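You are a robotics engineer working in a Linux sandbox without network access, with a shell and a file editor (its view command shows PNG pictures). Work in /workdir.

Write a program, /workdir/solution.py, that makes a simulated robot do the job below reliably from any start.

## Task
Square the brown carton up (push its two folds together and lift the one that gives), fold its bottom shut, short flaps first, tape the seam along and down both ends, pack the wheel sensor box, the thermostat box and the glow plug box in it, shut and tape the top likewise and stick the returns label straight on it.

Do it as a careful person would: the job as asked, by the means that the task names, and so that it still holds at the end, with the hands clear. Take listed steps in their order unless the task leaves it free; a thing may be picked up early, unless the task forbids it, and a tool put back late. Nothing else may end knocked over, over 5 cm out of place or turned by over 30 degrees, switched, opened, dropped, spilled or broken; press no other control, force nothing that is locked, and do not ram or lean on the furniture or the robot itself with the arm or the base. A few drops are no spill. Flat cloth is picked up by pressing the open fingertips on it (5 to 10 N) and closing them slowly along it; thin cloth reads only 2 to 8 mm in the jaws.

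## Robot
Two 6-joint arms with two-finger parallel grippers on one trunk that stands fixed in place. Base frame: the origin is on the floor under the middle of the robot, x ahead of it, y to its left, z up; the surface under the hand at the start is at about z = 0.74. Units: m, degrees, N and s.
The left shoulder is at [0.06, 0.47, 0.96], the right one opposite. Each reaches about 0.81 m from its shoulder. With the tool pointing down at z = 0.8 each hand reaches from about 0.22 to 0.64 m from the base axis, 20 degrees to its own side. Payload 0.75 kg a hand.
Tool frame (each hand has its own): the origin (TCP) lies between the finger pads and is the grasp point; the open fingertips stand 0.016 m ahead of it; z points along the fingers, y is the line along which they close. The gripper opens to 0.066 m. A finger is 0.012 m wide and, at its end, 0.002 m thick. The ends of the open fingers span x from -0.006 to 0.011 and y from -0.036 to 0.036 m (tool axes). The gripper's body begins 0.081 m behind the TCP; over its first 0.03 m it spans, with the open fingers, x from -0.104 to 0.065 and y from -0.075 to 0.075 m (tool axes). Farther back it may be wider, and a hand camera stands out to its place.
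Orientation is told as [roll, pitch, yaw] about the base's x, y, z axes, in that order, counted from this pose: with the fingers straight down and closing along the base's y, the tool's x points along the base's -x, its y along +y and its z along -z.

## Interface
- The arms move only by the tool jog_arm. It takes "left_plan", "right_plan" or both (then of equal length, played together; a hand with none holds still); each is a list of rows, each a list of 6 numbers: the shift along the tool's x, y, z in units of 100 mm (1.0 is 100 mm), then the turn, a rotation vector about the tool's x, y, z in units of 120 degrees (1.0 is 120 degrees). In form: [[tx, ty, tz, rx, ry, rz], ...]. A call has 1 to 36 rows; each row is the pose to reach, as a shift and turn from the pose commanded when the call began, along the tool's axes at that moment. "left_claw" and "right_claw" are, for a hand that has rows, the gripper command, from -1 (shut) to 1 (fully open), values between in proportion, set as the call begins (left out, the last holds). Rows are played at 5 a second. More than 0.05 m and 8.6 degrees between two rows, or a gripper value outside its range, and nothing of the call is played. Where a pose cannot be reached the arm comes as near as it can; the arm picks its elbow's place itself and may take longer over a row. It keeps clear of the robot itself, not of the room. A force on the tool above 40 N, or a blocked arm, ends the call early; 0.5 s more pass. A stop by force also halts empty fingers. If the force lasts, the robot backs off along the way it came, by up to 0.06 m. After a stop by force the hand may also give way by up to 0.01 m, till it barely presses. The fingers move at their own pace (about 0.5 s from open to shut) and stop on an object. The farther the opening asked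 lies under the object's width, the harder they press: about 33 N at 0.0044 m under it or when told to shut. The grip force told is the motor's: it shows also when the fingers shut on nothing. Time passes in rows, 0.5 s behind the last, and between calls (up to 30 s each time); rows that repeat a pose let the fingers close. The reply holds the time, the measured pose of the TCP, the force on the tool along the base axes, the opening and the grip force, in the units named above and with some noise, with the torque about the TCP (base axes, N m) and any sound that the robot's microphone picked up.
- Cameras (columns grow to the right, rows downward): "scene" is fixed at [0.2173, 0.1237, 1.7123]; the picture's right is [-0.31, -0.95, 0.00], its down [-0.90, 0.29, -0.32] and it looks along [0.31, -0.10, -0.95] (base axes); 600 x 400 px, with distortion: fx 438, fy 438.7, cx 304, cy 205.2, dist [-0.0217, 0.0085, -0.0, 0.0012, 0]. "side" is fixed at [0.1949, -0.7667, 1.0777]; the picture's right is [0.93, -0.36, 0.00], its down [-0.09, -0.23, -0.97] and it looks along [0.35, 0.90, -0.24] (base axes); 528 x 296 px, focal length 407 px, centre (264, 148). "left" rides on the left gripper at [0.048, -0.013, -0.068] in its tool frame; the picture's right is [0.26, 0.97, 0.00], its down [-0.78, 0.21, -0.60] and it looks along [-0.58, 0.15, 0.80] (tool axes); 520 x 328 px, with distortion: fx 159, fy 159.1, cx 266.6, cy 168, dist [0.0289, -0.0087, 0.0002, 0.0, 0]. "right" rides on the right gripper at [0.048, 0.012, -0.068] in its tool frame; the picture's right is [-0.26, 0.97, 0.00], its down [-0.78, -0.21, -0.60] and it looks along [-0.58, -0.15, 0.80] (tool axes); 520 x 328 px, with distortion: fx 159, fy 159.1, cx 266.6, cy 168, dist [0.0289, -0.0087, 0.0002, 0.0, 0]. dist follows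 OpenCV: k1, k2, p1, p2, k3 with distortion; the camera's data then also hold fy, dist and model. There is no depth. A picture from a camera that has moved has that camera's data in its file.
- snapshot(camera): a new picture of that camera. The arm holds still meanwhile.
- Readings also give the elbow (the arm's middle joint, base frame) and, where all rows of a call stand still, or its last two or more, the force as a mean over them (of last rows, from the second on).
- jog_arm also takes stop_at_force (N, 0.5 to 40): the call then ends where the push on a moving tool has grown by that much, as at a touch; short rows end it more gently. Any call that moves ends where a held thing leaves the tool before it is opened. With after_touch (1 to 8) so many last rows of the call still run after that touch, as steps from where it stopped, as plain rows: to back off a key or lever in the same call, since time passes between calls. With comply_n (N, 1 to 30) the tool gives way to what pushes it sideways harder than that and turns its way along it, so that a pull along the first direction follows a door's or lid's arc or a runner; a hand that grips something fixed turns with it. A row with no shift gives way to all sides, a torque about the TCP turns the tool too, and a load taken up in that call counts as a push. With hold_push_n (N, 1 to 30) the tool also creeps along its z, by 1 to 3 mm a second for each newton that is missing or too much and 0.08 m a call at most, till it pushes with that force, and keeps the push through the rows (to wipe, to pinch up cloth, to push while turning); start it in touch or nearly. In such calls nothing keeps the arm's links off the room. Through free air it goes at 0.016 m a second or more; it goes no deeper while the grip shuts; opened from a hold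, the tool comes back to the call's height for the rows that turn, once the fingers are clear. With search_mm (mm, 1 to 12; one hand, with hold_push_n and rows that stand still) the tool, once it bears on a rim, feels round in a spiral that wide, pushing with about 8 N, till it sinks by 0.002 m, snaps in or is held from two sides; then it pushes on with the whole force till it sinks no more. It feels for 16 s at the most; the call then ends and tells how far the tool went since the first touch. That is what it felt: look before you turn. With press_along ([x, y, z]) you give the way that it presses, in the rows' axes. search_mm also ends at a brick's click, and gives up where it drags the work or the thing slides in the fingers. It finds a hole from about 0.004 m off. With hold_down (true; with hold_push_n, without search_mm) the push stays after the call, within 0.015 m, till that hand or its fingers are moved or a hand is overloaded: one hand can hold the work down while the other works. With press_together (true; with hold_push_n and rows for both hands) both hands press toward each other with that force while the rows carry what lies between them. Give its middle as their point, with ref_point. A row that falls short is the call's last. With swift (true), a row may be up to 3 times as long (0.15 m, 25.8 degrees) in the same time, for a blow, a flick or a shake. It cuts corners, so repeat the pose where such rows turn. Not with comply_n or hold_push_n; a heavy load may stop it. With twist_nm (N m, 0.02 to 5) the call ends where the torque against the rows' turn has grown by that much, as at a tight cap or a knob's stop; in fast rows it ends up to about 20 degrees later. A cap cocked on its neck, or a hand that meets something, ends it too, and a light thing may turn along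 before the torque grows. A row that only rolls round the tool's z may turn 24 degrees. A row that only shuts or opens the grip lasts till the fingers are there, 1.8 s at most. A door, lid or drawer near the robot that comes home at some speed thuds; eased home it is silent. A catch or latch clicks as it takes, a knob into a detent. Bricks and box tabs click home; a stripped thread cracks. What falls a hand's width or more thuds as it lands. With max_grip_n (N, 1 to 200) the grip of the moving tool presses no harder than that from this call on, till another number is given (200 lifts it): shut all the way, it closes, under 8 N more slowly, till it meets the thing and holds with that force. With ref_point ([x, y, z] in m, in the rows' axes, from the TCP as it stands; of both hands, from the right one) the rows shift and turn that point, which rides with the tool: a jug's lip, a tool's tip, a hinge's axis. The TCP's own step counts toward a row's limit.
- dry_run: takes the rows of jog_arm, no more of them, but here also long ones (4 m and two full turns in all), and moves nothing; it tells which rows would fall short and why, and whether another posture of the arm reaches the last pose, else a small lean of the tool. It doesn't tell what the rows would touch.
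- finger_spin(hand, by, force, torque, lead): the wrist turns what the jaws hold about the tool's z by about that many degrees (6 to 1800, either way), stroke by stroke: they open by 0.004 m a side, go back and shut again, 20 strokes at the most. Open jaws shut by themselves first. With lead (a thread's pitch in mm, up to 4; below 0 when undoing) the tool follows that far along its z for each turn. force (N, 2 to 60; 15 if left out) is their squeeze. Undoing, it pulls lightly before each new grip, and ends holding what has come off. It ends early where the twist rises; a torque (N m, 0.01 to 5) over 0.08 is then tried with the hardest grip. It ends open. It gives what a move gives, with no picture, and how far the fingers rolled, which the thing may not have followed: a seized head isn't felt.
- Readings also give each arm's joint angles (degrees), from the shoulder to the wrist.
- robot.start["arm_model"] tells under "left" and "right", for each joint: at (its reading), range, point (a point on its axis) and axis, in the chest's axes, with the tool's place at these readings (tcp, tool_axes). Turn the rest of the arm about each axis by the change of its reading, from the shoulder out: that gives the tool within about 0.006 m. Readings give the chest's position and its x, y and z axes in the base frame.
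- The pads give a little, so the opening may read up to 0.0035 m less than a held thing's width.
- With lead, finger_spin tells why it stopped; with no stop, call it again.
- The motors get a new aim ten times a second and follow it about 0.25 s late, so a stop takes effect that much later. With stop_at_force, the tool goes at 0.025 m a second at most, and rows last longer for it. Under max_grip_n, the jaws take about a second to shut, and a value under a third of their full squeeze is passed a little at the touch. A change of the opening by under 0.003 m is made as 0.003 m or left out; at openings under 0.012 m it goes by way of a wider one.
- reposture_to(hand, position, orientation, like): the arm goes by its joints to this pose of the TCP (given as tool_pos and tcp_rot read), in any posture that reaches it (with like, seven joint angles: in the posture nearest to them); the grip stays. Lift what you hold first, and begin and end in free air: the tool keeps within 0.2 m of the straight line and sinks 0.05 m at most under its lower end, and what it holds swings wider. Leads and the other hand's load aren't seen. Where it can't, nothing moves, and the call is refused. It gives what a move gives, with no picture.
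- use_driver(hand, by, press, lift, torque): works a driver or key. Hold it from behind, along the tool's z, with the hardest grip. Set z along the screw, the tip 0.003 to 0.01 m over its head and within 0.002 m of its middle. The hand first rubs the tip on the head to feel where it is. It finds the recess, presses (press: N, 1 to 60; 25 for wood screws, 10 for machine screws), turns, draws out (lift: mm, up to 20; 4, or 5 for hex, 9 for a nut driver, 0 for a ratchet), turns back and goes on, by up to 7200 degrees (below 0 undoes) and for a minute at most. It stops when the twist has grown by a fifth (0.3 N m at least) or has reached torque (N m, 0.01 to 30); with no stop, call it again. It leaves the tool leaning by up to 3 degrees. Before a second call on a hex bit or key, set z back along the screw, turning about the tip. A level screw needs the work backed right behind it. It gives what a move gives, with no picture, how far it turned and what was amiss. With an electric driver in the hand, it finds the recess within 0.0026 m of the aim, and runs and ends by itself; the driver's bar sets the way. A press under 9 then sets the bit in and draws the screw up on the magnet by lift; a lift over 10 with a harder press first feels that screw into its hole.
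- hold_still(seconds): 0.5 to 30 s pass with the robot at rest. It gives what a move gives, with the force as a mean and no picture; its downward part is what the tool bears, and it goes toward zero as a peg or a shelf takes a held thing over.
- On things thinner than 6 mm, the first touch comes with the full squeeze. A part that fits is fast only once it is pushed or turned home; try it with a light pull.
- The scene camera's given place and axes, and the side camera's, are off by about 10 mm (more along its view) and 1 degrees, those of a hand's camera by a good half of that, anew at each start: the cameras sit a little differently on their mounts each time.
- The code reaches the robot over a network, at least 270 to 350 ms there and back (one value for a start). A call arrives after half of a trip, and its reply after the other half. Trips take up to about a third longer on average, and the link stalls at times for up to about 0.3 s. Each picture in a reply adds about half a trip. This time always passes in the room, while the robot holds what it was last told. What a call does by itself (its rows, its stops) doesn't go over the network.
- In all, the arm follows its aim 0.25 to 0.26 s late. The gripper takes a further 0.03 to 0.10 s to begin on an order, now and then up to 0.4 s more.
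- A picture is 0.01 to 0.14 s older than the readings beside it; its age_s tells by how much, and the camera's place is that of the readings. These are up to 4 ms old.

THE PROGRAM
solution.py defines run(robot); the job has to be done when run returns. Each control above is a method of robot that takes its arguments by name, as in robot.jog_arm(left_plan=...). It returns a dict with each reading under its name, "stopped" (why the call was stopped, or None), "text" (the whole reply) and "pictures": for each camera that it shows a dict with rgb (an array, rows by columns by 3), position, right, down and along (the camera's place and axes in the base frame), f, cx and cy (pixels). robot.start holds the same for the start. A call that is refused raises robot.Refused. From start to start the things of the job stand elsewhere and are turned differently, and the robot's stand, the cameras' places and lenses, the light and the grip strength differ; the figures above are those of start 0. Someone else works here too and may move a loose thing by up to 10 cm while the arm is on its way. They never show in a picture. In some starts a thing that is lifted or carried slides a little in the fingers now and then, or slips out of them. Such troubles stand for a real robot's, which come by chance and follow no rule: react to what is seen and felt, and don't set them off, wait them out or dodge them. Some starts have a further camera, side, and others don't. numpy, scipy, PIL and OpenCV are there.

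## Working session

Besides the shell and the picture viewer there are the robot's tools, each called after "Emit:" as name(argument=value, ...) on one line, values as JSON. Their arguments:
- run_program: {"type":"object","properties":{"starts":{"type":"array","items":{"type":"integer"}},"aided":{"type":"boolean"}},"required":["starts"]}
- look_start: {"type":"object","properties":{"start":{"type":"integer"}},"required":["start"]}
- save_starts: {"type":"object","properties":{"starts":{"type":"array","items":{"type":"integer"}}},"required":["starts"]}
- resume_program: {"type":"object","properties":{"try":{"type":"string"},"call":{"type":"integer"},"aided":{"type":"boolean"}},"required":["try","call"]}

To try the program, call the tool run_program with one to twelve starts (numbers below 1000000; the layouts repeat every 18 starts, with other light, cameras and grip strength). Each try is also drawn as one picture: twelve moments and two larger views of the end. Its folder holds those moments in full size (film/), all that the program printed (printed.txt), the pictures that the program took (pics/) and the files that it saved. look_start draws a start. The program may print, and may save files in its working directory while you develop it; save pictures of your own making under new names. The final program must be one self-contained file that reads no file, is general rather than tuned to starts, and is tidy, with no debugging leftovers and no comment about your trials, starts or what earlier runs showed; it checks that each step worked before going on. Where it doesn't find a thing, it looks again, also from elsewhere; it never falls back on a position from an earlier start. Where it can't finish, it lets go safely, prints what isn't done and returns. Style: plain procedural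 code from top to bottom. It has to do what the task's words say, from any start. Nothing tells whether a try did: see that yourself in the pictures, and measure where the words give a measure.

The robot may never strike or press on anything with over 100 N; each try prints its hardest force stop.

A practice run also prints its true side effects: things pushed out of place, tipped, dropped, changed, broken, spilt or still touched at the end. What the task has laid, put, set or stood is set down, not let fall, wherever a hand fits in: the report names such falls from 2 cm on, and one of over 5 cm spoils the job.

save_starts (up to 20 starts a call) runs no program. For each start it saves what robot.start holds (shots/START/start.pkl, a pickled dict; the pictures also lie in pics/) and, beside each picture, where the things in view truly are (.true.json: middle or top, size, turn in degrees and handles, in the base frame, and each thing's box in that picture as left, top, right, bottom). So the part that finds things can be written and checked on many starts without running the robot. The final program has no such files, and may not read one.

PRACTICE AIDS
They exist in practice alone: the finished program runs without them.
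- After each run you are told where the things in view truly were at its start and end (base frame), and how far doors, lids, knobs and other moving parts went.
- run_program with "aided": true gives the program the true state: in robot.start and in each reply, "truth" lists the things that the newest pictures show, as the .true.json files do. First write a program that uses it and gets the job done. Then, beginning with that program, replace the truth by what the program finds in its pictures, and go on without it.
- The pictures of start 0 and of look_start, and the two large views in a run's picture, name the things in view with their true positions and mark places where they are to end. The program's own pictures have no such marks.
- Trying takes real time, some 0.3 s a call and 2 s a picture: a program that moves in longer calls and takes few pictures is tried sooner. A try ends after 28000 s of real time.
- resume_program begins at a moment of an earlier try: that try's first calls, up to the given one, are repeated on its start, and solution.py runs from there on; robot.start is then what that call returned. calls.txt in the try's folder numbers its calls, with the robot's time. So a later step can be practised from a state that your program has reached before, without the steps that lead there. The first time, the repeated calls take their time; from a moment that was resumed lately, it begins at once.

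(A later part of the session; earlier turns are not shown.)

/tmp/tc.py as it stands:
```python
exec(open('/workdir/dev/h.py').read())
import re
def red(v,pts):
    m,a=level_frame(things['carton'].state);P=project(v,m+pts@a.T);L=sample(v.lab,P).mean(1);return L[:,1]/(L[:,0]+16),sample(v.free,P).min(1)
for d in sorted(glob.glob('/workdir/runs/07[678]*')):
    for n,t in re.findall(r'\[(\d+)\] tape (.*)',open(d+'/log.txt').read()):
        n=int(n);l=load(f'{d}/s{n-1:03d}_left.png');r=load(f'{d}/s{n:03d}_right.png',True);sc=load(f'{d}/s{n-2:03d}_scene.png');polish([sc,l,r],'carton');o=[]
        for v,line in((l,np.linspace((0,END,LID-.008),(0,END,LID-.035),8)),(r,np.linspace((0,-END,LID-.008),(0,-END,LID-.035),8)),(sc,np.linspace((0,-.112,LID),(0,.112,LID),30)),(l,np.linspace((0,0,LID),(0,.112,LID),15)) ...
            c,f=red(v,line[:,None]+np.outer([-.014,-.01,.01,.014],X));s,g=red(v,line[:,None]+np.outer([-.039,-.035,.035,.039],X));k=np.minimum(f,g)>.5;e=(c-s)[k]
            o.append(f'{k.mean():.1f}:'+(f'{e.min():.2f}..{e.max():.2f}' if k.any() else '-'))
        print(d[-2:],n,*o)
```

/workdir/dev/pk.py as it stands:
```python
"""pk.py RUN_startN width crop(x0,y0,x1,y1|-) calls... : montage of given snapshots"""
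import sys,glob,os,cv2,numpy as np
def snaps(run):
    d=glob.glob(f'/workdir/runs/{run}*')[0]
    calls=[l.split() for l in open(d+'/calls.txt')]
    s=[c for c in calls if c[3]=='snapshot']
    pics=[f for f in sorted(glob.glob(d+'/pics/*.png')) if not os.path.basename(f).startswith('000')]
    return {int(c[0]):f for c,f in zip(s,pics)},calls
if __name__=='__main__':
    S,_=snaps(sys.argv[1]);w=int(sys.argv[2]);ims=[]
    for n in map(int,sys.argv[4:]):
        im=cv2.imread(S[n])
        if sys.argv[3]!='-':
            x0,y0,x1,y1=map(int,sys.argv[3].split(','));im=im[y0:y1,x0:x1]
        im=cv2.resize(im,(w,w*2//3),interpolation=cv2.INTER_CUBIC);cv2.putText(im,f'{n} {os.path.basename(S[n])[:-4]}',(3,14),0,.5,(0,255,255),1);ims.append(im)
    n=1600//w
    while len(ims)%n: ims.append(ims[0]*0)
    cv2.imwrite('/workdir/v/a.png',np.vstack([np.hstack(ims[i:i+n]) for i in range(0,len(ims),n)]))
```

View /workdir/runs/155_start531/film.png

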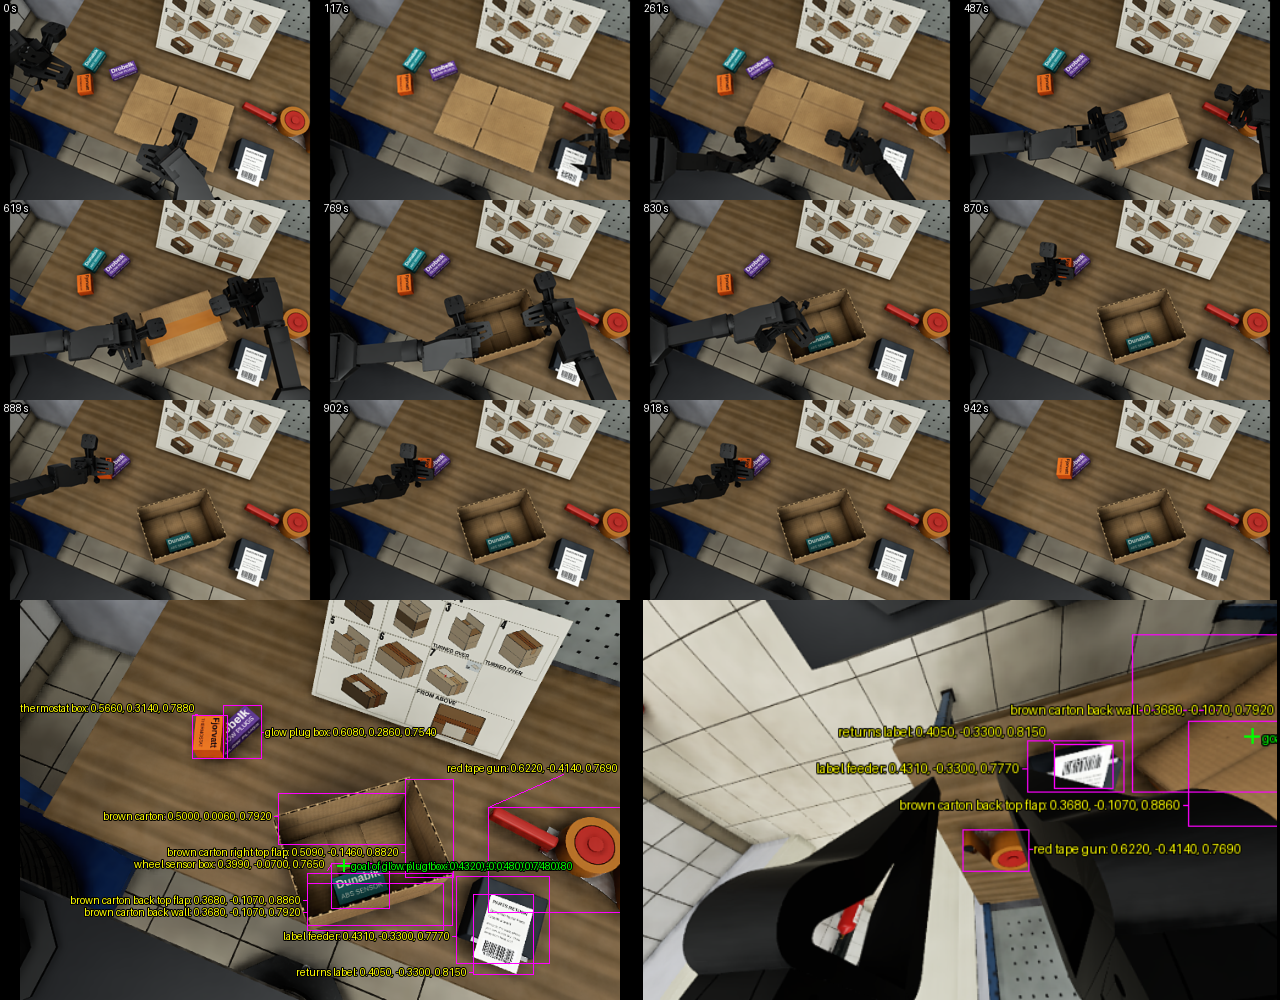

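```bash
cd /workdir && cat src/7_pack.py && cat dev/tc.py && tail -50 runs/155_start531/calls.txt | cut -c1-150
```

```text
# ---------------------------------------------------------------- packing

FLOOR = BENCH + 2 * BOARD
# The boxes lie side by side along the seam: at the near wall, at the far wall, and the last between them.
SLOTS = dict(zip(BOXES, (-1, 1, 0)))


def box_opening(name):
    return min(BOXES[name][1][1] + 0.016, 0.066)


def picking_way(name):
    """The best way to come down on a box, and the room that it has."""
    state, height = things[name].state, BOXES[name][1][2] / 2 + (-0.004 if SLOTS[name] else 0.003)
    poses = [(state[:3] + Z * height, pointing(state[YAW] + turn, 70)) for turn in (0, 180)]
    ways = [[shifted(pose, Z * 0.055), pose] for pose in poses]
    return max([(way, room("left", way, box_opening(name), [name])) for way in ways], key=lambda pair: pair[1])


def clearances(name, shift):
    """The gaps between a box and the things around it, from the start of a shift to its end."""
    own = blocks(name)[0]
    spots = own.middle + (np.array(list(product(np.linspace(-1, 1, 7), (-1, 0, 1), (-1, 1)))) * own.half) @ own.axes.T
    return np.min([distance(spots + np.linspace(0 * X, shift, 9)[:, None], block) for block in blocks_around(name)], axis=(0, 2))


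def freeing_stroke(name):
    """The shortest drag that brings a box to where the hand has reach and room to take it."""
    state, middle = things[name].state, place(name)[0]
    for far, turn in product((0.03, 0.06, 0.09, 0.13, 0.18), range(0, 360, 30)):
        shift = spin(Z, state[YAW] + turn) @ X * far
        clear = clearances(name, shift)
        state[:3] = middle + shift
        good = clear.min() > min(clear[0] - 0.001, 0.005) and state[0] > min(middle[0], 0.37) and picking_way(name)[1] > 0.008
        state[:3] = middle
        if good:
            return middle + Z * (middle[2] - BENCH) - unit(shift) * 0.006, shift, 0
    raise Trouble(f"there is no way to get at the {name}")


def box_states(name):
    """How a box may rest: flat, or after trouble, as it may have slipped from the hand, also on a side or an end."""
    state = things[name].state
    turns = ((0, 0), (90, 0), (0, 90)) if job.failures else ((0, 0),)
    return [on_bench(name, [*state[:2], 0, *turn, state[YAW]]) for turn in turns]


def lies_flat(name):
    return not things[name].state[3:YAW].any()


def tip_flat(name):
    """Pinch a box that stands on a side or an end, slide it to where there is room, and lean it over till it lies down."""
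    def plan():
        (middle, axes), found = place(name), []
        for far, out, turn in product((0, 0.05, -0.05, 0.1, -0.1), (axes[:, 2], -axes[:, 2]), (90, -90)):
            along, edge = np.cross(Z, out), vec(*middle[:2], BENCH) + out * thickness / 2
            pinch = Z * (2 * (middle[2] - BENCH) - 0.006) - out * thickness / 2, pointing(heading(out) + turn, 75)
            arc = [compose((edge + along * far, spin(along, angle)), pinch) for angle in range(0, 51, 10)]
            way = [shifted(pinch, edge + Z * 0.05), shifted(pinch, edge), *arc, shifted(arc[-1], (out + Z) * 0.03)]
            clear = clearances(name, along * far + out * 0.05)[-1]
            found.append((min(2.5 * clear, room("left", way, thickness + 0.016, [name])), way))
        return {"left": max(found, key=lambda pair: pair[0])[1]}

    thickness = BOXES[name][1][2]
    begin_way("left", plan()["left"][:1], thickness + 0.016, [name])
    look(name, ["left"], box_states(name))
    if lies_flat(name):
        return
    way = approach(name, plan, thickness + 0.016)["left"]
    move({"left": way[:2]}, step=0.005)
    grip(["left"], 10, thickness - 0.006, thickness + 0.004)
    try:
        move({"left": way[2:-1]}, step=0.008)
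    finally:
        things[name].state[:2] = meant("left")[0][:2]
        move({"left": meant("left", way[-1][0] - way[-2][0])}, step=0.005, jaws=thickness + 0.016, free=True)


def take_box(name):
    """Take a box off the bench, after tipping it flat or dragging it free if need be."""
    for _ in range(7):
        way, space = picking_way(name)
        if not lies_flat(name):
            tip_flat(name)
        elif space < 0.001:
            drag(name, "left", 0.015, partial(freeing_stroke, name))
        else:
            begin_way("left", way, box_opening(name), [name])
        look(name, ["left"], box_states(name))
        way, space = picking_way(name)
        if lies_flat(name) and space > -0.001 and alike(way[0], meant("left")):
            move({"left": way}, step=0.005, jaws=box_opening(name), stop_at_force=22 + 3 * job.failures)
            grip(["left"], 14, BOXES[name][1][1] - 0.006, BOXES[name][1][1] + 0.004)
            hold("left", name, 1)
            things[name].state[1] = 0
            move({"left": shifted(way[0], Z * 0.02)}, free=True)
            return
    raise Trouble(f"the {name} cannot be taken")


def entering_way(hand, pose):
    """The way into the open carton, down to a pose."""
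    home = unit((shoulder(hand) - pose[0]) * [1, 1, 0])
    return [shifted(pose, Z * (BENCH + height - pose[0][2]) + home * back) for height, back in ((0.25, 0.05), (0.16, 0.01))] + [pose]


def in_carton(name):
    """The corners of a box, in the carton's level axes."""
    position, axes = compose(inverse(level_frame(things["carton"].state)), place(name))
    return position + (list(product((-0.5, 0.5), repeat=3)) * BOXES[name][1]) @ axes.T


def middle_gap():
    """From where to where, across the carton, the first two boxes leave room for the third."""
    near, far, _ = BOXES
    return vec(in_carton(near)[:, 0].max(), in_carton(far)[:, 0].min())


def look_inside(names):
    """Look straight down into the carton and find some boxes on its floor."""
    rest("right")
    ways = [[at_carton(vec(0, 0.05, 0.17), pointing(-90, 70, roll))] for roll in (160, -160, 145, -145)]
    begin_way("left", roomiest("left", ways, 0.066, ()), 0.066, ())
    views = look("carton", ["left"])[1:]
    middle, axes = level_frame(things["carton"].state)
    for name in names:
        x, y, _ = middle + axes[:, 0] * SLOTS[name] * 0.05
        guess = vec(x, y, FLOOR + BOXES[name][1][2] / 2, 0, 0, heading(axes[:, 1]))
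        if not locate(views, name, [guess], (0.05, 0.05, 30), 0.33):
            raise Trouble(f"the {name} is not seen in the carton")


def work_inside(hand, spots, dips, roll, lean):
    """Take the shut fingertips through some spots in the carton, leaning so that the hand stays in its middle."""
    def way_at(dip):
        poses = [at_carton(vec(x, y, z), spin(Y, np.clip(-550 * x, -lean, lean)) @ pointing(-90, dip + 200 * y, roll), 0.006)
                 for x, y, z in spots]
        return entering_way(hand, poses[0]) + poses[1:-1] + entering_way(hand, poses[-1])[::-1]

    rest("right" if hand == "left" else "left")
    way = roomiest(hand, map(way_at, dips), 0, ("carton", *BOXES))
    begin_way(hand, way, 0, ("carton", *BOXES))
    move({hand: way[:3]}, step=0.015, free=True)
    move({hand: way[2:-2]}, step=0.006, turn=4)
    move({hand: way[-2:]}, free=True)
    look_inside(job.placed)


def spread_boxes(width):
    """Push the two packed boxes to the long walls, each near both its ends."""
    look_inside(job.placed)
    for beyond in (0.001, 0.004, 0.008):
        if np.diff(middle_gap()) > width + 0.009:
            return
        spots = [(middle_gap().mean(), 0)]
        for name, along in zip(np.repeat(job.placed, 2), (-0.024, 0.016, 0.012, -0.02)):
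            x, y = SLOTS[name] * (WIDE / 2 - BOXES[name][1][1] + beyond), in_carton(name)[:, 1].mean() + along
            spots += [(x / 3, y), (x, y), (x / 3, y)]
        work_inside("left", [(x, y, -0.028) for x, y in spots + [(0, 0)]], (68, 64, 60), roll=0, lean=20)
    if np.diff(middle_gap()) < width + 0.004:
        raise Trouble("there is no room for the last box")


def centre_boxes():
    """Draw the boxes by their ends to the middle of the seam, clear of where the short flaps swing."""
    def overhang(name):
        corners = in_carton(name)
        swept = np.sqrt(FLAP**2 - (SHORT_HINGE - corners[:, 2].max())**2)
        return abs(corners[:, 1]).max() + swept - END - 0.002 * job.failures

    seek("carton")
    to_work()
    look_inside(BOXES)
    for beyond, name in product((0.001, 0.002, 0.004), BOXES):
        if overhang(name) > -0.003:
            x, y, z = in_carton(name).mean(axis=0).clip(-0.039, 0.039)
            end = np.sign(y) * (BOXES[name][1][0] / 2 + 0.016 - beyond)
            start = end + y + np.sign(y) * 0.007
            down = [(0, np.sign(y) * 0.045, 0.012), (x, start, 0.012), (x, start, z + 0.004)]
            work_inside("right", [*down, (x, end, z + 0.004), *down[::-1]], vec(92, 95, 98) + 4 * np.sign(y),
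                        roll=180 * (y < 0), lean=14)
    if max(map(overhang, BOXES)) > 0:
        raise Trouble("a box lies in the way of the short flaps")


def put_in(name):
    """Set the held box down in its slot. Near a wall it is tilted, and the hand dodges round the flap's edge."""
    state, size, side = things[name].state, BOXES[name][1], SLOTS[name]

    def plan():
        middle, axes = level_frame(things["carton"].state)
        spot = middle * [1, 1, 0] + axes @ vec(across + sin(17 * side) * (size[2] / 2 - 0.004), 0.006 if side < 0 else 0.001, 0)
        spot[2] = FLOOR + lift + (size[2] * cos(17 * side) + size[1] * abs(sin(17 * side))) / 2
        poses = [compose((spot, axes @ spin(Y, -17 * side) @ spin(Z, turn)), inverse(pose_of(state))) for turn in (90, -90)]
        *above, pose = entering_way("left", min(poses, key=lambda pose: pose[1][:, 2] @ axes[:, 1]))
        dodge = [shifted(pose, axes @ vec(-side * x, 0, z)) for x, z in ((0, 0.09), (0.014, 0.068), (0.014, 0.042))]
        return {"left": [*above, *dodge, pose]}

    across, lift, play = (0.028 * side, 0.002, 0.01) if side else (middle_gap().mean(), 0.01, 0.006)
    approach("carton", plan, None, BOXES)
    look_in_hand(name)
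    way = plan()["left"]
    move({"left": way[:-1]}, step=0.009, free=not side)
    move({"left": way[-1]}, step=0.009)
    if actual("left")[0][2] > way[-1][0][2] + 0.013:
        move({"left": way[1::-1]}, step=0.012, free=True)
        raise Trouble(f"the {name} does not get down to the carton's floor")
    unhold(name)
    set_jaws(["left"], size[1] + play)
    move({"left": way[1::-1]}, step=0.012, free=True)


def pack(name):
    if things[name].holder:
        put_back(name)
    seek("carton")
    to_work()
    rest("right")
    seek(name, box_states(name))
    if (abs(in_carton(name).mean(axis=0)[:2]) > (FLANK, END)).any():
        if not SLOTS[name]:
            spread_boxes(BOXES[name][1][1])
        take_box(name)
        put_in(name)
    look_inside([*job.placed, name])
    job.placed.append(name)


# ---------------------------------------------------------------- the label

def take_label():
    """Pinch the label where it sticks out of the feeder, and draw it off."""
    def plan():
        ways = []
        for azimuth in (90, 100, 70, 50):
            out = max(-0.03 * cos(azimuth), 0.016 * cos(azimuth)) + 0.002 * job.failures
            pose = vec(-0.049 - out, -0.032, 0), pointing(azimuth, 12, 90)
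            shifts = [vec(-0.004, -0.04, 0.004), vec(0, -0.012, 0), 0 * X, vec(-0.004, 0, 0.004), vec(0, 0, 0.04), vec(0.04, 0, 0.11)]
            ways.append([compose(place("label"), shifted(pose, shift)) for shift in shifts])
        return {"right": roomiest("right", ways, 0.03, ("label", "feeder"))}

    way = approach("label", plan, 0.03, ["feeder"])["right"]
    move({"right": way[:2]}, step=0.008, free=True)
    move({"right": way[2]}, step=0.005)
    grip(["right"], 200, -1, 0.004)
    hold("right", "label", 0)
    move({"right": way[3:]}, step=0.008, free=True)


def lay_label():
    """Lay the label on the nearer top flap, along the seam, and pin it there while the right fingers slide off it."""
    def lay(height, aside=0.0):
        pose = vec(-0.042 - aside, -min(height, 0.04)**2 / 0.22, LID + height), spin(Z, -89.3)
        return compose(compose(level_frame(things["carton"].state), pose), pinch)

    def plan():
        spots = [(0.07, 0.03, 0.06), (-0.04, -0.035, 0.03), (-0.04, -0.035, -0.012), (-0.04, -0.035, 0.012),
                 (-0.04, 0, 0.015), (-0.04, 0, -0.012), (-0.04, 0, 0.03)]
        ways = [[at_carton(Z * LID + spot, pointing(azimuth, 52), 0.006) for spot in spots] for azimuth in range(-135, -100, 10)]
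        return {"right": [lay(0.1), lay(0.011)], "left": roomiest("left", ways, 0)}

    pinch = inverse(pose_of(things["label"].state))
    set_jaws(["left"], 0)
    pinning = approach("carton", plan, None)["left"]
    move({"right": lay(0.06)}, free=True)
    move({"right": [lay(height) for height in (0.04, 0.03, 0.02, 0.011)]}, step=0.004)
    unhold("label")
    job.placed.append("label")
    move({"left": pinning[:-1]}, step=0.008)
    move({"right": lay(0.015)}, jaws=0.013, pause=3)
    move({"right": [lay(0.015, 0.04), lay(0.05, 0.08)]}, step=0.004, free=True)
    move({"left": pinning[-1]}, step=0.008, free=True)
    rest("right")


def label_on_lid():
    middle, axes = level_frame(things["carton"].state)
    return vec(*middle + axes @ vec(-0.042, 0, LID), 0, 0, heading(-axes[:, 1]))


def stick_label():
    """Bring the label to the carton and press it on all over."""
    def plan():
        spots = [(-0.05, 0.05), *product(np.linspace(-0.05, 0.05, 7), (0.012, -0.01, 0.012)), (0.05, 0.07)]
        ways = [[at_carton(vec(-0.042, y, LID + z), pointing(-90, dip), 0.006) for y, z in spots] for dip in (55, 50, 45)]
        return {"left": roomiest("left", ways, 0.03, ("carton", "label"))}

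    label = things["label"]
    if not label.holder:
        clear_away()
        seek("carton")
        to_work(1.6)
        seek("label", label.home and [vec(*label.home[0], 0, 0, heading(label.home[1][:, 0])), label_on_lid()])
        if label.state[2] < label_on_lid()[2] - 0.01:
            take_label()
    if label.holder:
        lay_label()
    label.state[:] = label_on_lid()
    move(approach("carton", plan, 0.03, ["label"]), step=0.008, free=True)
    set_jaws(["left"], 0.066)
    look("carton", ["left"])
    look("label", ["left"], [label_on_lid()])
    if abs(wrap(label.state[YAW] - label_on_lid()[YAW], 180)) > 5:
        print("The label is stuck on, but askew.")
"""tc.py RUN starts... : the tape-check pictures of self-contained runs -> v/a.png"""
import sys,cv2,numpy as np,os
sys.path.insert(0,'/workdir/dev')
from pk import snaps
rows=[]
for s in sys.argv[2:]:
    S,calls=snaps(f'{sys.argv[1]}_start{s}')
    cam=lambda n:os.path.basename(S[n]).split('_')[1][:2] if n in S else None
    found=[]
    for n in sorted(S):
        # scene+right (gun laid back), then 3-6 moves, then scene, left, right
        if cam(n)=='sc' and cam(n+1)=='ri' and n+2 not in S and all(n-k not in S for k in range(1,10)):
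            m=min(k for k in S if k>n+1)
            if cam(m)=='sc' and cam(m+1)=='le' and cam(m+2)=='ri': found.append(m)
    print(s,found)
    for m in found:
        for k in (1,2):
            im=cv2.imread(S[m+k])[50:290,110:410]
            im=np.clip((im/255.)**.75*255,0,255).astype(np.uint8)
            im=cv2.resize(im,(200,160),interpolation=cv2.INTER_AREA);cv2.putText(im,f'{s} {m+k}',(3,14),0,.5,(0,255,255),1);rows.append(im)
while len(rows)%8: rows.append(rows[0]*0)
cv2.imwrite('/workdir/v/a.png',np.vstack([np.hstack(rows[i:i+8]) for i in range(0,len(rows),8)]))
302 838.7 s jog_arm
303 840.2 s reposture_to
304 844.1 s jog_arm
305 844.5 s snapshot
306 845.1 s snapshot
307 849.9 s jog_arm
308 853.2 s jog_arm
309 855.0 s jog_arm
310 858.2 s jog_arm
311 861.1 s hold_still
312 861.6 s snapshot
313 864.0 s snapshot
314 868.0 s jog_arm
315 870.0 s jog_arm
316 870.4 s snapshot
317 871.0 s snapshot
318 875.3 s hold_still
319 875.8 s snapshot
320 877.6 s snapshot
321 881.7 s jog_arm
322 882.1 s snapshot
323 883.0 s snapshot
324 887.4 s hold_still
325 887.8 s snapshot
326 889.7 s snapshot
327 893.9 s jog_arm
328 894.3 s snapshot
329 895.0 s snapshot
330 899.5 s hold_still
331 900.0 s snapshot
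332 901.8 s snapshot
333 905.9 s jog_arm
334 906.4 s snapshot
335 906.9 s snapshot
336 911.4 s hold_still
337 911.8 s snapshot
338 913.6 s snapshot
339 917.8 s jog_arm
340 918.1 s snapshot
341 918.7 s snapshot
342 923.3 s hold_still
343 923.7 s snapshot
344 925.5 s snapshot
345 929.2 s jog_arm
346 929.6 s snapshot
347 930.2 s snapshot
348 934.7 s hold_still
349 936.8 s jog_arm
350 938.3 s reposture_to
351 942.2 s jog_arm
```

```bash
cd /workdir && cat src/4_find.py src/1_things.py
```

```text
# ---------------------------------------------------------------- finding the things

SURE = 0.55
# Where and how each thing is first looked for: a state, and how far in x, y and yaw it may be from that.
AREAS = {"carton": (on_bench("carton", [0.48, 0, 0, 0, 90, 0, 2] + [0] * 8), (0.2, 0.25, 45)),
         "gun": (on_bench("gun", [0.5, -0.45, 0, 180, 0, 90]), (0.3, 0.3, 70)),
         "label": (vec(0.45, -0.35, BENCH + 0.075, 0, 0, 0), (0.27, 0.27, 60)),
         "leaflet": (vec(0.75, 0, BENCH, 0, 0, 0), (0.22, 0.3, 35)),
         **{name: (on_bench(name, [0.5, 0.2, 0, 0, 0, 0]), (0.33, 0.5, 90)) for name in BOXES}}
# Viewpoints (x, y, z, azimuth, dip, roll) of the left hand; those of the right are their mirror images.
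VIEWPOINTS = [(0.4, 0.4, 1.0, 0, 80, 0), (0.51, 0.31, 0.92, -120, 60, 0), (0.51, 0.16, 0.91, -120, 60, 0),
              (0.34, 0.04, 0.91, 0, 60, 0), (0.37, 0.03, 0.92, 0, 60, 90), (0.32, 0.06, 0.89, 0, 40, 180),
              (0.33, 0.14, 0.89, 30, 40, 180), (0.47, 0.34, 0.9, -90, 40, 180), (0.51, 0.27, 0.93, -120, 60, 180)]


def scan_flaps(views, flaps):
    """Give some flaps the angles at which their outlines suit the views best."""
    state, angles, scores = things["carton"].state, np.arange(-26, 112, 4), []
    expected = state[flaps]
    for angle in angles:
        state[flaps] = angle
        merit = sum(np.bincount(m.part, m.belief - 0.45, 12) for m in [match(view, "carton", 3) for view in views])
        scores.append(merit[np.subtract(flaps, SHEAR + 1)] - abs(angle - expected) / 15)
    state[flaps] = angles[np.argmax(scores, axis=0)]


def polish(views, name):
    """Settle a thing's state on the edges near it, and tell how well it then agrees with the views."""
    state = things[name].state
    creases = 2 * (state[SHEAR:] < [180] + [80] * 8) * (state[SHEAR] > 10) if name == "carton" else []
    fit(views, [name], [(state, [0.01, 0.01, 0, 0, 0, 5, *creases])], (8, 5, 3, 2))
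    return agreement(views, name)


def locate(views, name, guesses, reach, sure=SURE):
    """Give a thing the best state within reach of some guesses, if that is sure."""
    state, found = things[name].state, [(sure, things[name].state.copy())]
    for guess in guesses:
        state[:] = guess
        for start in [guess] + search(views[0], name, reach):
            state[:] = start
            found.append((polish(views, name), state.copy()))
    score, state[:] = max(found, key=lambda pair: pair[0])
    return score > sure


def usual_reach(name):
    return 0.11, 0.11, 90 if name in BOXES else 30


def look(name, hands=(), guesses=None):
    """Find a thing anew, near where it is expected, and give the views that it was found in."""
    views = [snapshot(camera) for camera in ("scene", *hands)]
    guesses = guesses or [things[name].state.copy()]
    for view in sorted(views, key=lambda view: view.camera == "scene" and in_view(view, name) < 0.5):
        if locate([view] + [other for other in views if other is not view], name, guesses, usual_reach(name)):
            keep_track(views)
            return views
    raise Trouble(f"the {name} is not seen where it should be")


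def keep_track(views):
    """Follow the things that wait on the bench, as they may have been moved."""
    for name in ("gun", "label", *BOXES):
        if not things[name].holder and name not in job.placed:
            showing = [view for view in views if in_view(view, name) > 0.7][:1]
            if showing and agreement(showing, name) < SURE:
                locate(showing, name, [things[name].state.copy()], usual_reach(name), 0.65)
            if name == "label":
                place_feeder()


def in_view(view, name):
    """The share of a thing's outline that is in a picture and not behind an arm."""
    free = sample(view.free, outline(view, name).pixels)
    return free.sum() / max(len(free), 1)


def view_from(hand, viewpoint):
    """A list of the hand's view from a viewpoint; empty where there is no room."""
    x, y, z, azimuth, dip, roll = viewpoint
    way = [(vec(x, y * SIDE[hand], z), pointing(azimuth * SIDE[hand], dip, roll * SIDE[hand]))]
    if room(hand, way, 0.066, ()) < 0.01:
        return []
    begin_way(hand, way, 0.066, ())
    return [snapshot(hand)]


def hunt(name, guesses, reach):
    """Look for a thing with the arms out of the way, and then with the hands' cameras."""
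    for hand in SIDE:
        rest(hand)
    found = locate([snapshot("scene")], name, guesses, reach)
    for hand in sorted(SIDE, key=lambda hand: -SIDE[hand] * guesses[0][1]):
        for viewpoint in (0.36, 0.4, 1.05, 0, 75, 0), (0.3, 0.28, 1.12, -50, 60, 0):
            if not found:
                views = view_from(hand, viewpoint)
                found = views and locate(views, name, guesses, reach)
        rest(hand)
    if not found:
        raise Trouble(f"the {name} is not found")


def seek(name, guesses=None):
    """Find a thing anew while both hands are free."""
    guesses = guesses or [things[name].state.copy()]
    try:
        look(name, guesses=guesses)
    except Trouble:
        middle, reach = AREAS[name]
        if name in BOXES:
            hunt(name, [np.r_[middle[:2], guess[2:]] for guess in guesses], reach)
        else:
            hunt(name, guesses, (0.18, 0.18, 50))


def approach(name, plan, jaws, touching=()):
    """Bring hands to the ways that a plan gives for a thing, and follow the thing if it moved meanwhile."""
    for _ in range(4):
        before, was = plan(), place(name)
        for hand, way in before.items():
            begin_way(hand, way, jaws, (name, *touching))
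        look(name, before)
        ways = plan()
        if all(alike(ways[hand][0], way[0]) for hand, way in before.items()):
            return ways
        if alike(was, place(name), 0.25):
            return before
    raise Trouble(f"the {name} does not stay in its place")


def survey():
    """Find all things, and find the errors of the cameras and joints from many views of them."""
    things.clear()
    for hand in SIDE:
        rest(hand)
    views = [snapshot("scene")]
    for name, (guess, reach) in AREAS.items():
        things[name] = thing(SHAPES[name], *guess)
        if not locate(views, name, [guess], reach):
            hunt(name, [guess], reach)
    for hand in SIDE:
        views += [view for viewpoint in VIEWPOINTS for view in view_from(hand, viewpoint)]
        rest(hand)
    errors = [(arm[hand].fix, [0.4, 0.4, 0.4, 3, 3, 3, 6, 6, 6, 0.5, 0.5, 0.5]) for hand in SIDE]
    places = [(found.state, [0.03, 0.03, 0, 0, 0, 3]) for found in things.values()]
    fit(views, list(things), errors + places + [(scene_fix, [12, 12, 20, 1, 1, 1])], (30, 30, 20, 20, 12, 8, 4, 3, 2, 2))
    if min(agreement(views, name) for name in things) < SURE:
        raise Trouble("the cameras do not agree on where the things are")
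    place_feeder()


def place_feeder():
    position, axes = place("label")
    things["feeder"] = thing(feeder_blocks, *position + axes @ vec(0.026, 0, -0.038), 0, 0, heading(axes[:, 0]))


def look_in_hand(name, cameras=()):
    """See how a held thing sits between the fingers, in which it may have slid."""
    state, before, found = things[name].state, things[name].state.copy(), []
    views = [snapshot(things[name].holder, 2), *map(snapshot, cameras)]
    for slide, tilt in product((0, -0.015, 0.015), (0, -10, 10)):
        set_pose(state, compose((X * slide, spin(Y, tilt)), pose_of(before)))
        fit(views, [name], [(state, [0.01, 0.002 if name in BOXES else 0.0005, 0.015, 0.5, 5, 0.5])], (16, 12, 8, 4, 3))
        found.append((np.mean([agreement([view], name) for view in views]), state.copy()))
    score, state[:] = max(found, key=lambda pair: pair[0] - 5 * norm(pair[1][:3] - before[:3]))
    if score < 0.25:
        state[:] = before
        raise Trouble(f"the {name} is not seen in the hand")
# ---------------------------------------------------------------- the things
# A thing is a list of blocks in its own axes. Its state holds its place, its roll, pitch and yaw,
# and the angles of its creases. The state of a held thing counts from the tool.

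LONG, WIDE, TALL, FLAP, BOARD = 0.24, 0.17, 0.101, 0.086, 0.0037
END, FLANK = (LONG + BOARD) / 2, (WIDE + BOARD) / 2
LONG_HINGE, SHORT_HINGE = TALL / 2, TALL / 2 - 0.004
WALL, LID = END + BOARD / 2, LONG_HINGE + BOARD / 2
ROLLER, ROLL, HUB = 0.012, 0.0543, vec(0.1025, 0.06, 0)
BOXES = {"wheel sensor box": ("teal", vec(0.095, 0.052, 0.036)),
         "thermostat box": ("orange", vec(0.075, 0.055, 0.04)),
         "glow plug box": ("purple", vec(0.11, 0.046, 0.028))}
# Where a state holds what. Each end of the carton lists its two short flaps, then its two long ones.
PITCH, YAW, SHEAR = 4, 5, 6
FLAPS = {-1: [7, 8, 9, 10], 1: [11, 12, 13, 14]}

Block = namedtuple("Block", "middle half colour axes sides", defaults=(None, np.eye(3), 4))


def carton_blocks(state):
    """Eight flaps and four walls. The seam runs along y and the top faces z."""
    slant = vec(-sin(state[SHEAR]), -cos(state[SHEAR]), 0)
    sides = [(-s * slant, WIDE, s * Y * LONG / 2, SHORT_HINGE) for s in (1, -1)]
    sides += [(s * Y, LONG, s * slant * WIDE / 2, LONG_HINGE) for s in (-1, 1)]
    walls, flaps = [], []
    for along, width, inside, hinge in sides:
        axes = np.c_[along, -Z, np.cross(Z, along)]
        walls.append(Block(inside + axes[:, 2] * BOARD / 2, vec(width / 2, hinge, BOARD / 2), "brown", axes))
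    for end in FLAPS:
        for wall, angle in zip(walls, state[FLAPS[end]]):
            axes = wall.axes @ spin(X, end * angle)
            middle = wall.middle + end * (Z * wall.half[1] - axes[:, 1] * FLAP / 2)
            flaps.append(Block(middle, vec(wall.half[0] - 0.0025, FLAP / 2, BOARD / 2), "brown", axes))
    return flaps + walls


def gun_blocks(_):
    """Hub, roll, handle and roller. The roller is at the origin and the handle runs along x."""
    return [Block(HUB, vec(0.036, 0.036, 0.025), "red", sides=24),
            Block(HUB, vec(ROLL, ROLL, 0.0238), "orange", sides=24),
            Block(vec(0.2265, 0.033, 0), vec(0.065, 0.0096, 0.0155), "red"),
            Block(vec(0.003, 0.006, 0), vec(0.017, 0.02, 0.029))]


def label_blocks(_):
    return [Block(vec(0, 0, 0), vec(0.057, 0.038, 0.0002), "white")]


def feeder_blocks(_):
    return [Block(vec(0, 0, 0), vec(0.058, 0.059, 0.036), "slate")]


def leaflet_blocks(_):
    """The leaning board, from the middle of its lower edge."""
    axes = spin(Y, -60)
    return [Block(axes[:, 0] * 0.1515 + Z * 0.004, vec(0.1515, 0.2105, 0.001), "white", axes)]


def box_blocks(name, state):
    """A box; of one that lies in the carton, only its top, as its sides are in the dark there."""
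    colour, size = BOXES[name]
    if state[2] - size[2] / 2 > BENCH + BOARD and not state[3:YAW].any():
        return [Block(Z * size / 2, size / 2 * (1, 1, 0.01), colour)]
    return [Block(vec(0, 0, 0), size / 2, colour)]


SHAPES = {"carton": carton_blocks, "gun": gun_blocks, "label": label_blocks, "feeder": feeder_blocks,
          "leaflet": leaflet_blocks, **{name: partial(box_blocks, name) for name in BOXES}}


def thing(shape, *state):
    return SimpleNamespace(shape=shape, state=vec(*state), holder=None, home=None)


def pose_of(state):
    return state[:3].copy(), Rotation.from_euler("xyz", state[3:6], degrees=True).as_matrix()


def set_pose(state, pose):
    state[:6] = *pose[0], *Rotation.from_matrix(pose[1]).as_euler("xyz", degrees=True)


def resting_height(name, state):
    """How high a thing's origin is when, turned as in a state, it has its lowest corner on the bench."""
    up = pose_of(state)[1][2]
    return BENCH - min(block.middle @ up - abs(up @ block.axes) @ block.half for block in SHAPES[name](state))


def on_bench(name, state):
    state = vec(*state)
    state[2] = resting_height(name, state)
    return state


things = {}
job = SimpleNamespace(placed=[], failures=0)
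```

```bash
cd /workdir && python3 dev/tc.py 155 523 524 525 526 527 528 529 530 532 533 534 && cp v/a.png v/tc155.png && cat dev/pk.py && sed -n 290,320p runs/155_start531/calls.txt && python3 dev/pk.py 155_start531 420 - 305 306 312 313 316 317
```

```text
523 [199, 437]
524 [223, 471]
525 [211, 472]
526 [199, 427]
527 [196, 464]
528 [197, 464]
529 [200, 427]
530 [199, 436]
532 [222, 491]
533 [222, 482]
534 [199, 466]
"""pk.py RUN_startN width crop(x0,y0,x1,y1|-) calls... : montage of given snapshots"""
import sys,glob,os,cv2,numpy as np
def snaps(run):
    d=glob.glob(f'/workdir/runs/{run}*')[0]
    calls=[l.split() for l in open(d+'/calls.txt')]
    s=[c for c in calls if c[3]=='snapshot']
    pics=[f for f in sorted(glob.glob(d+'/pics/*.png')) if not os.path.basename(f).startswith('000')]
    return {int(c[0]):f for c,f in zip(s,pics)},calls
if __name__=='__main__':
    S,_=snaps(sys.argv[1]);w=int(sys.argv[2]);ims=[]
    for n in map(int,sys.argv[4:]):
        im=cv2.imread(S[n])
        if sys.argv[3]!='-':
            x0,y0,x1,y1=map(int,sys.argv[3].split(','));im=im[y0:y1,x0:x1]
        im=cv2.resize(im,(w,w*2//3),interpolation=cv2.INTER_CUBIC);cv2.putText(im,f'{n} {os.path.basename(S[n])[:-4]}',(3,14),0,.5,(0,255,255),1);ims.append(im)
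    n=1600//w
    while len(ims)%n: ims.append(ims[0]*0)
    cv2.imwrite('/workdir/v/a.png',np.vstack([np.hstack(ims[i:i+n]) for i in range(0,len(ims),n)]))
290 801.5 s snapshot
291 803.4 s snapshot
292 809.0 s jog_arm
293 810.9 s jog_arm
294 813.0 s jog_arm
295 817.8 s jog_arm
296 819.3 s jog_arm
297 825.8 s jog_arm
298 826.2 s snapshot
299 826.8 s snapshot
300 829.9 s snapshot
301 831.7 s snapshot
302 838.7 s jog_arm
303 840.2 s reposture_to
304 844.1 s jog_arm
305 844.5 s snapshot
306 845.1 s snapshot
307 849.9 s jog_arm
308 853.2 s jog_arm
309 855.0 s jog_arm
310 858.2 s jog_arm
311 861.1 s hold_still
312 861.6 s snapshot
313 864.0 s snapshot
314 868.0 s jog_arm
315 870.0 s jog_arm
316 870.4 s snapshot
317 871.0 s snapshot
318 875.3 s hold_still
319 875.8 s snapshot
320 877.6 s snapshot
```

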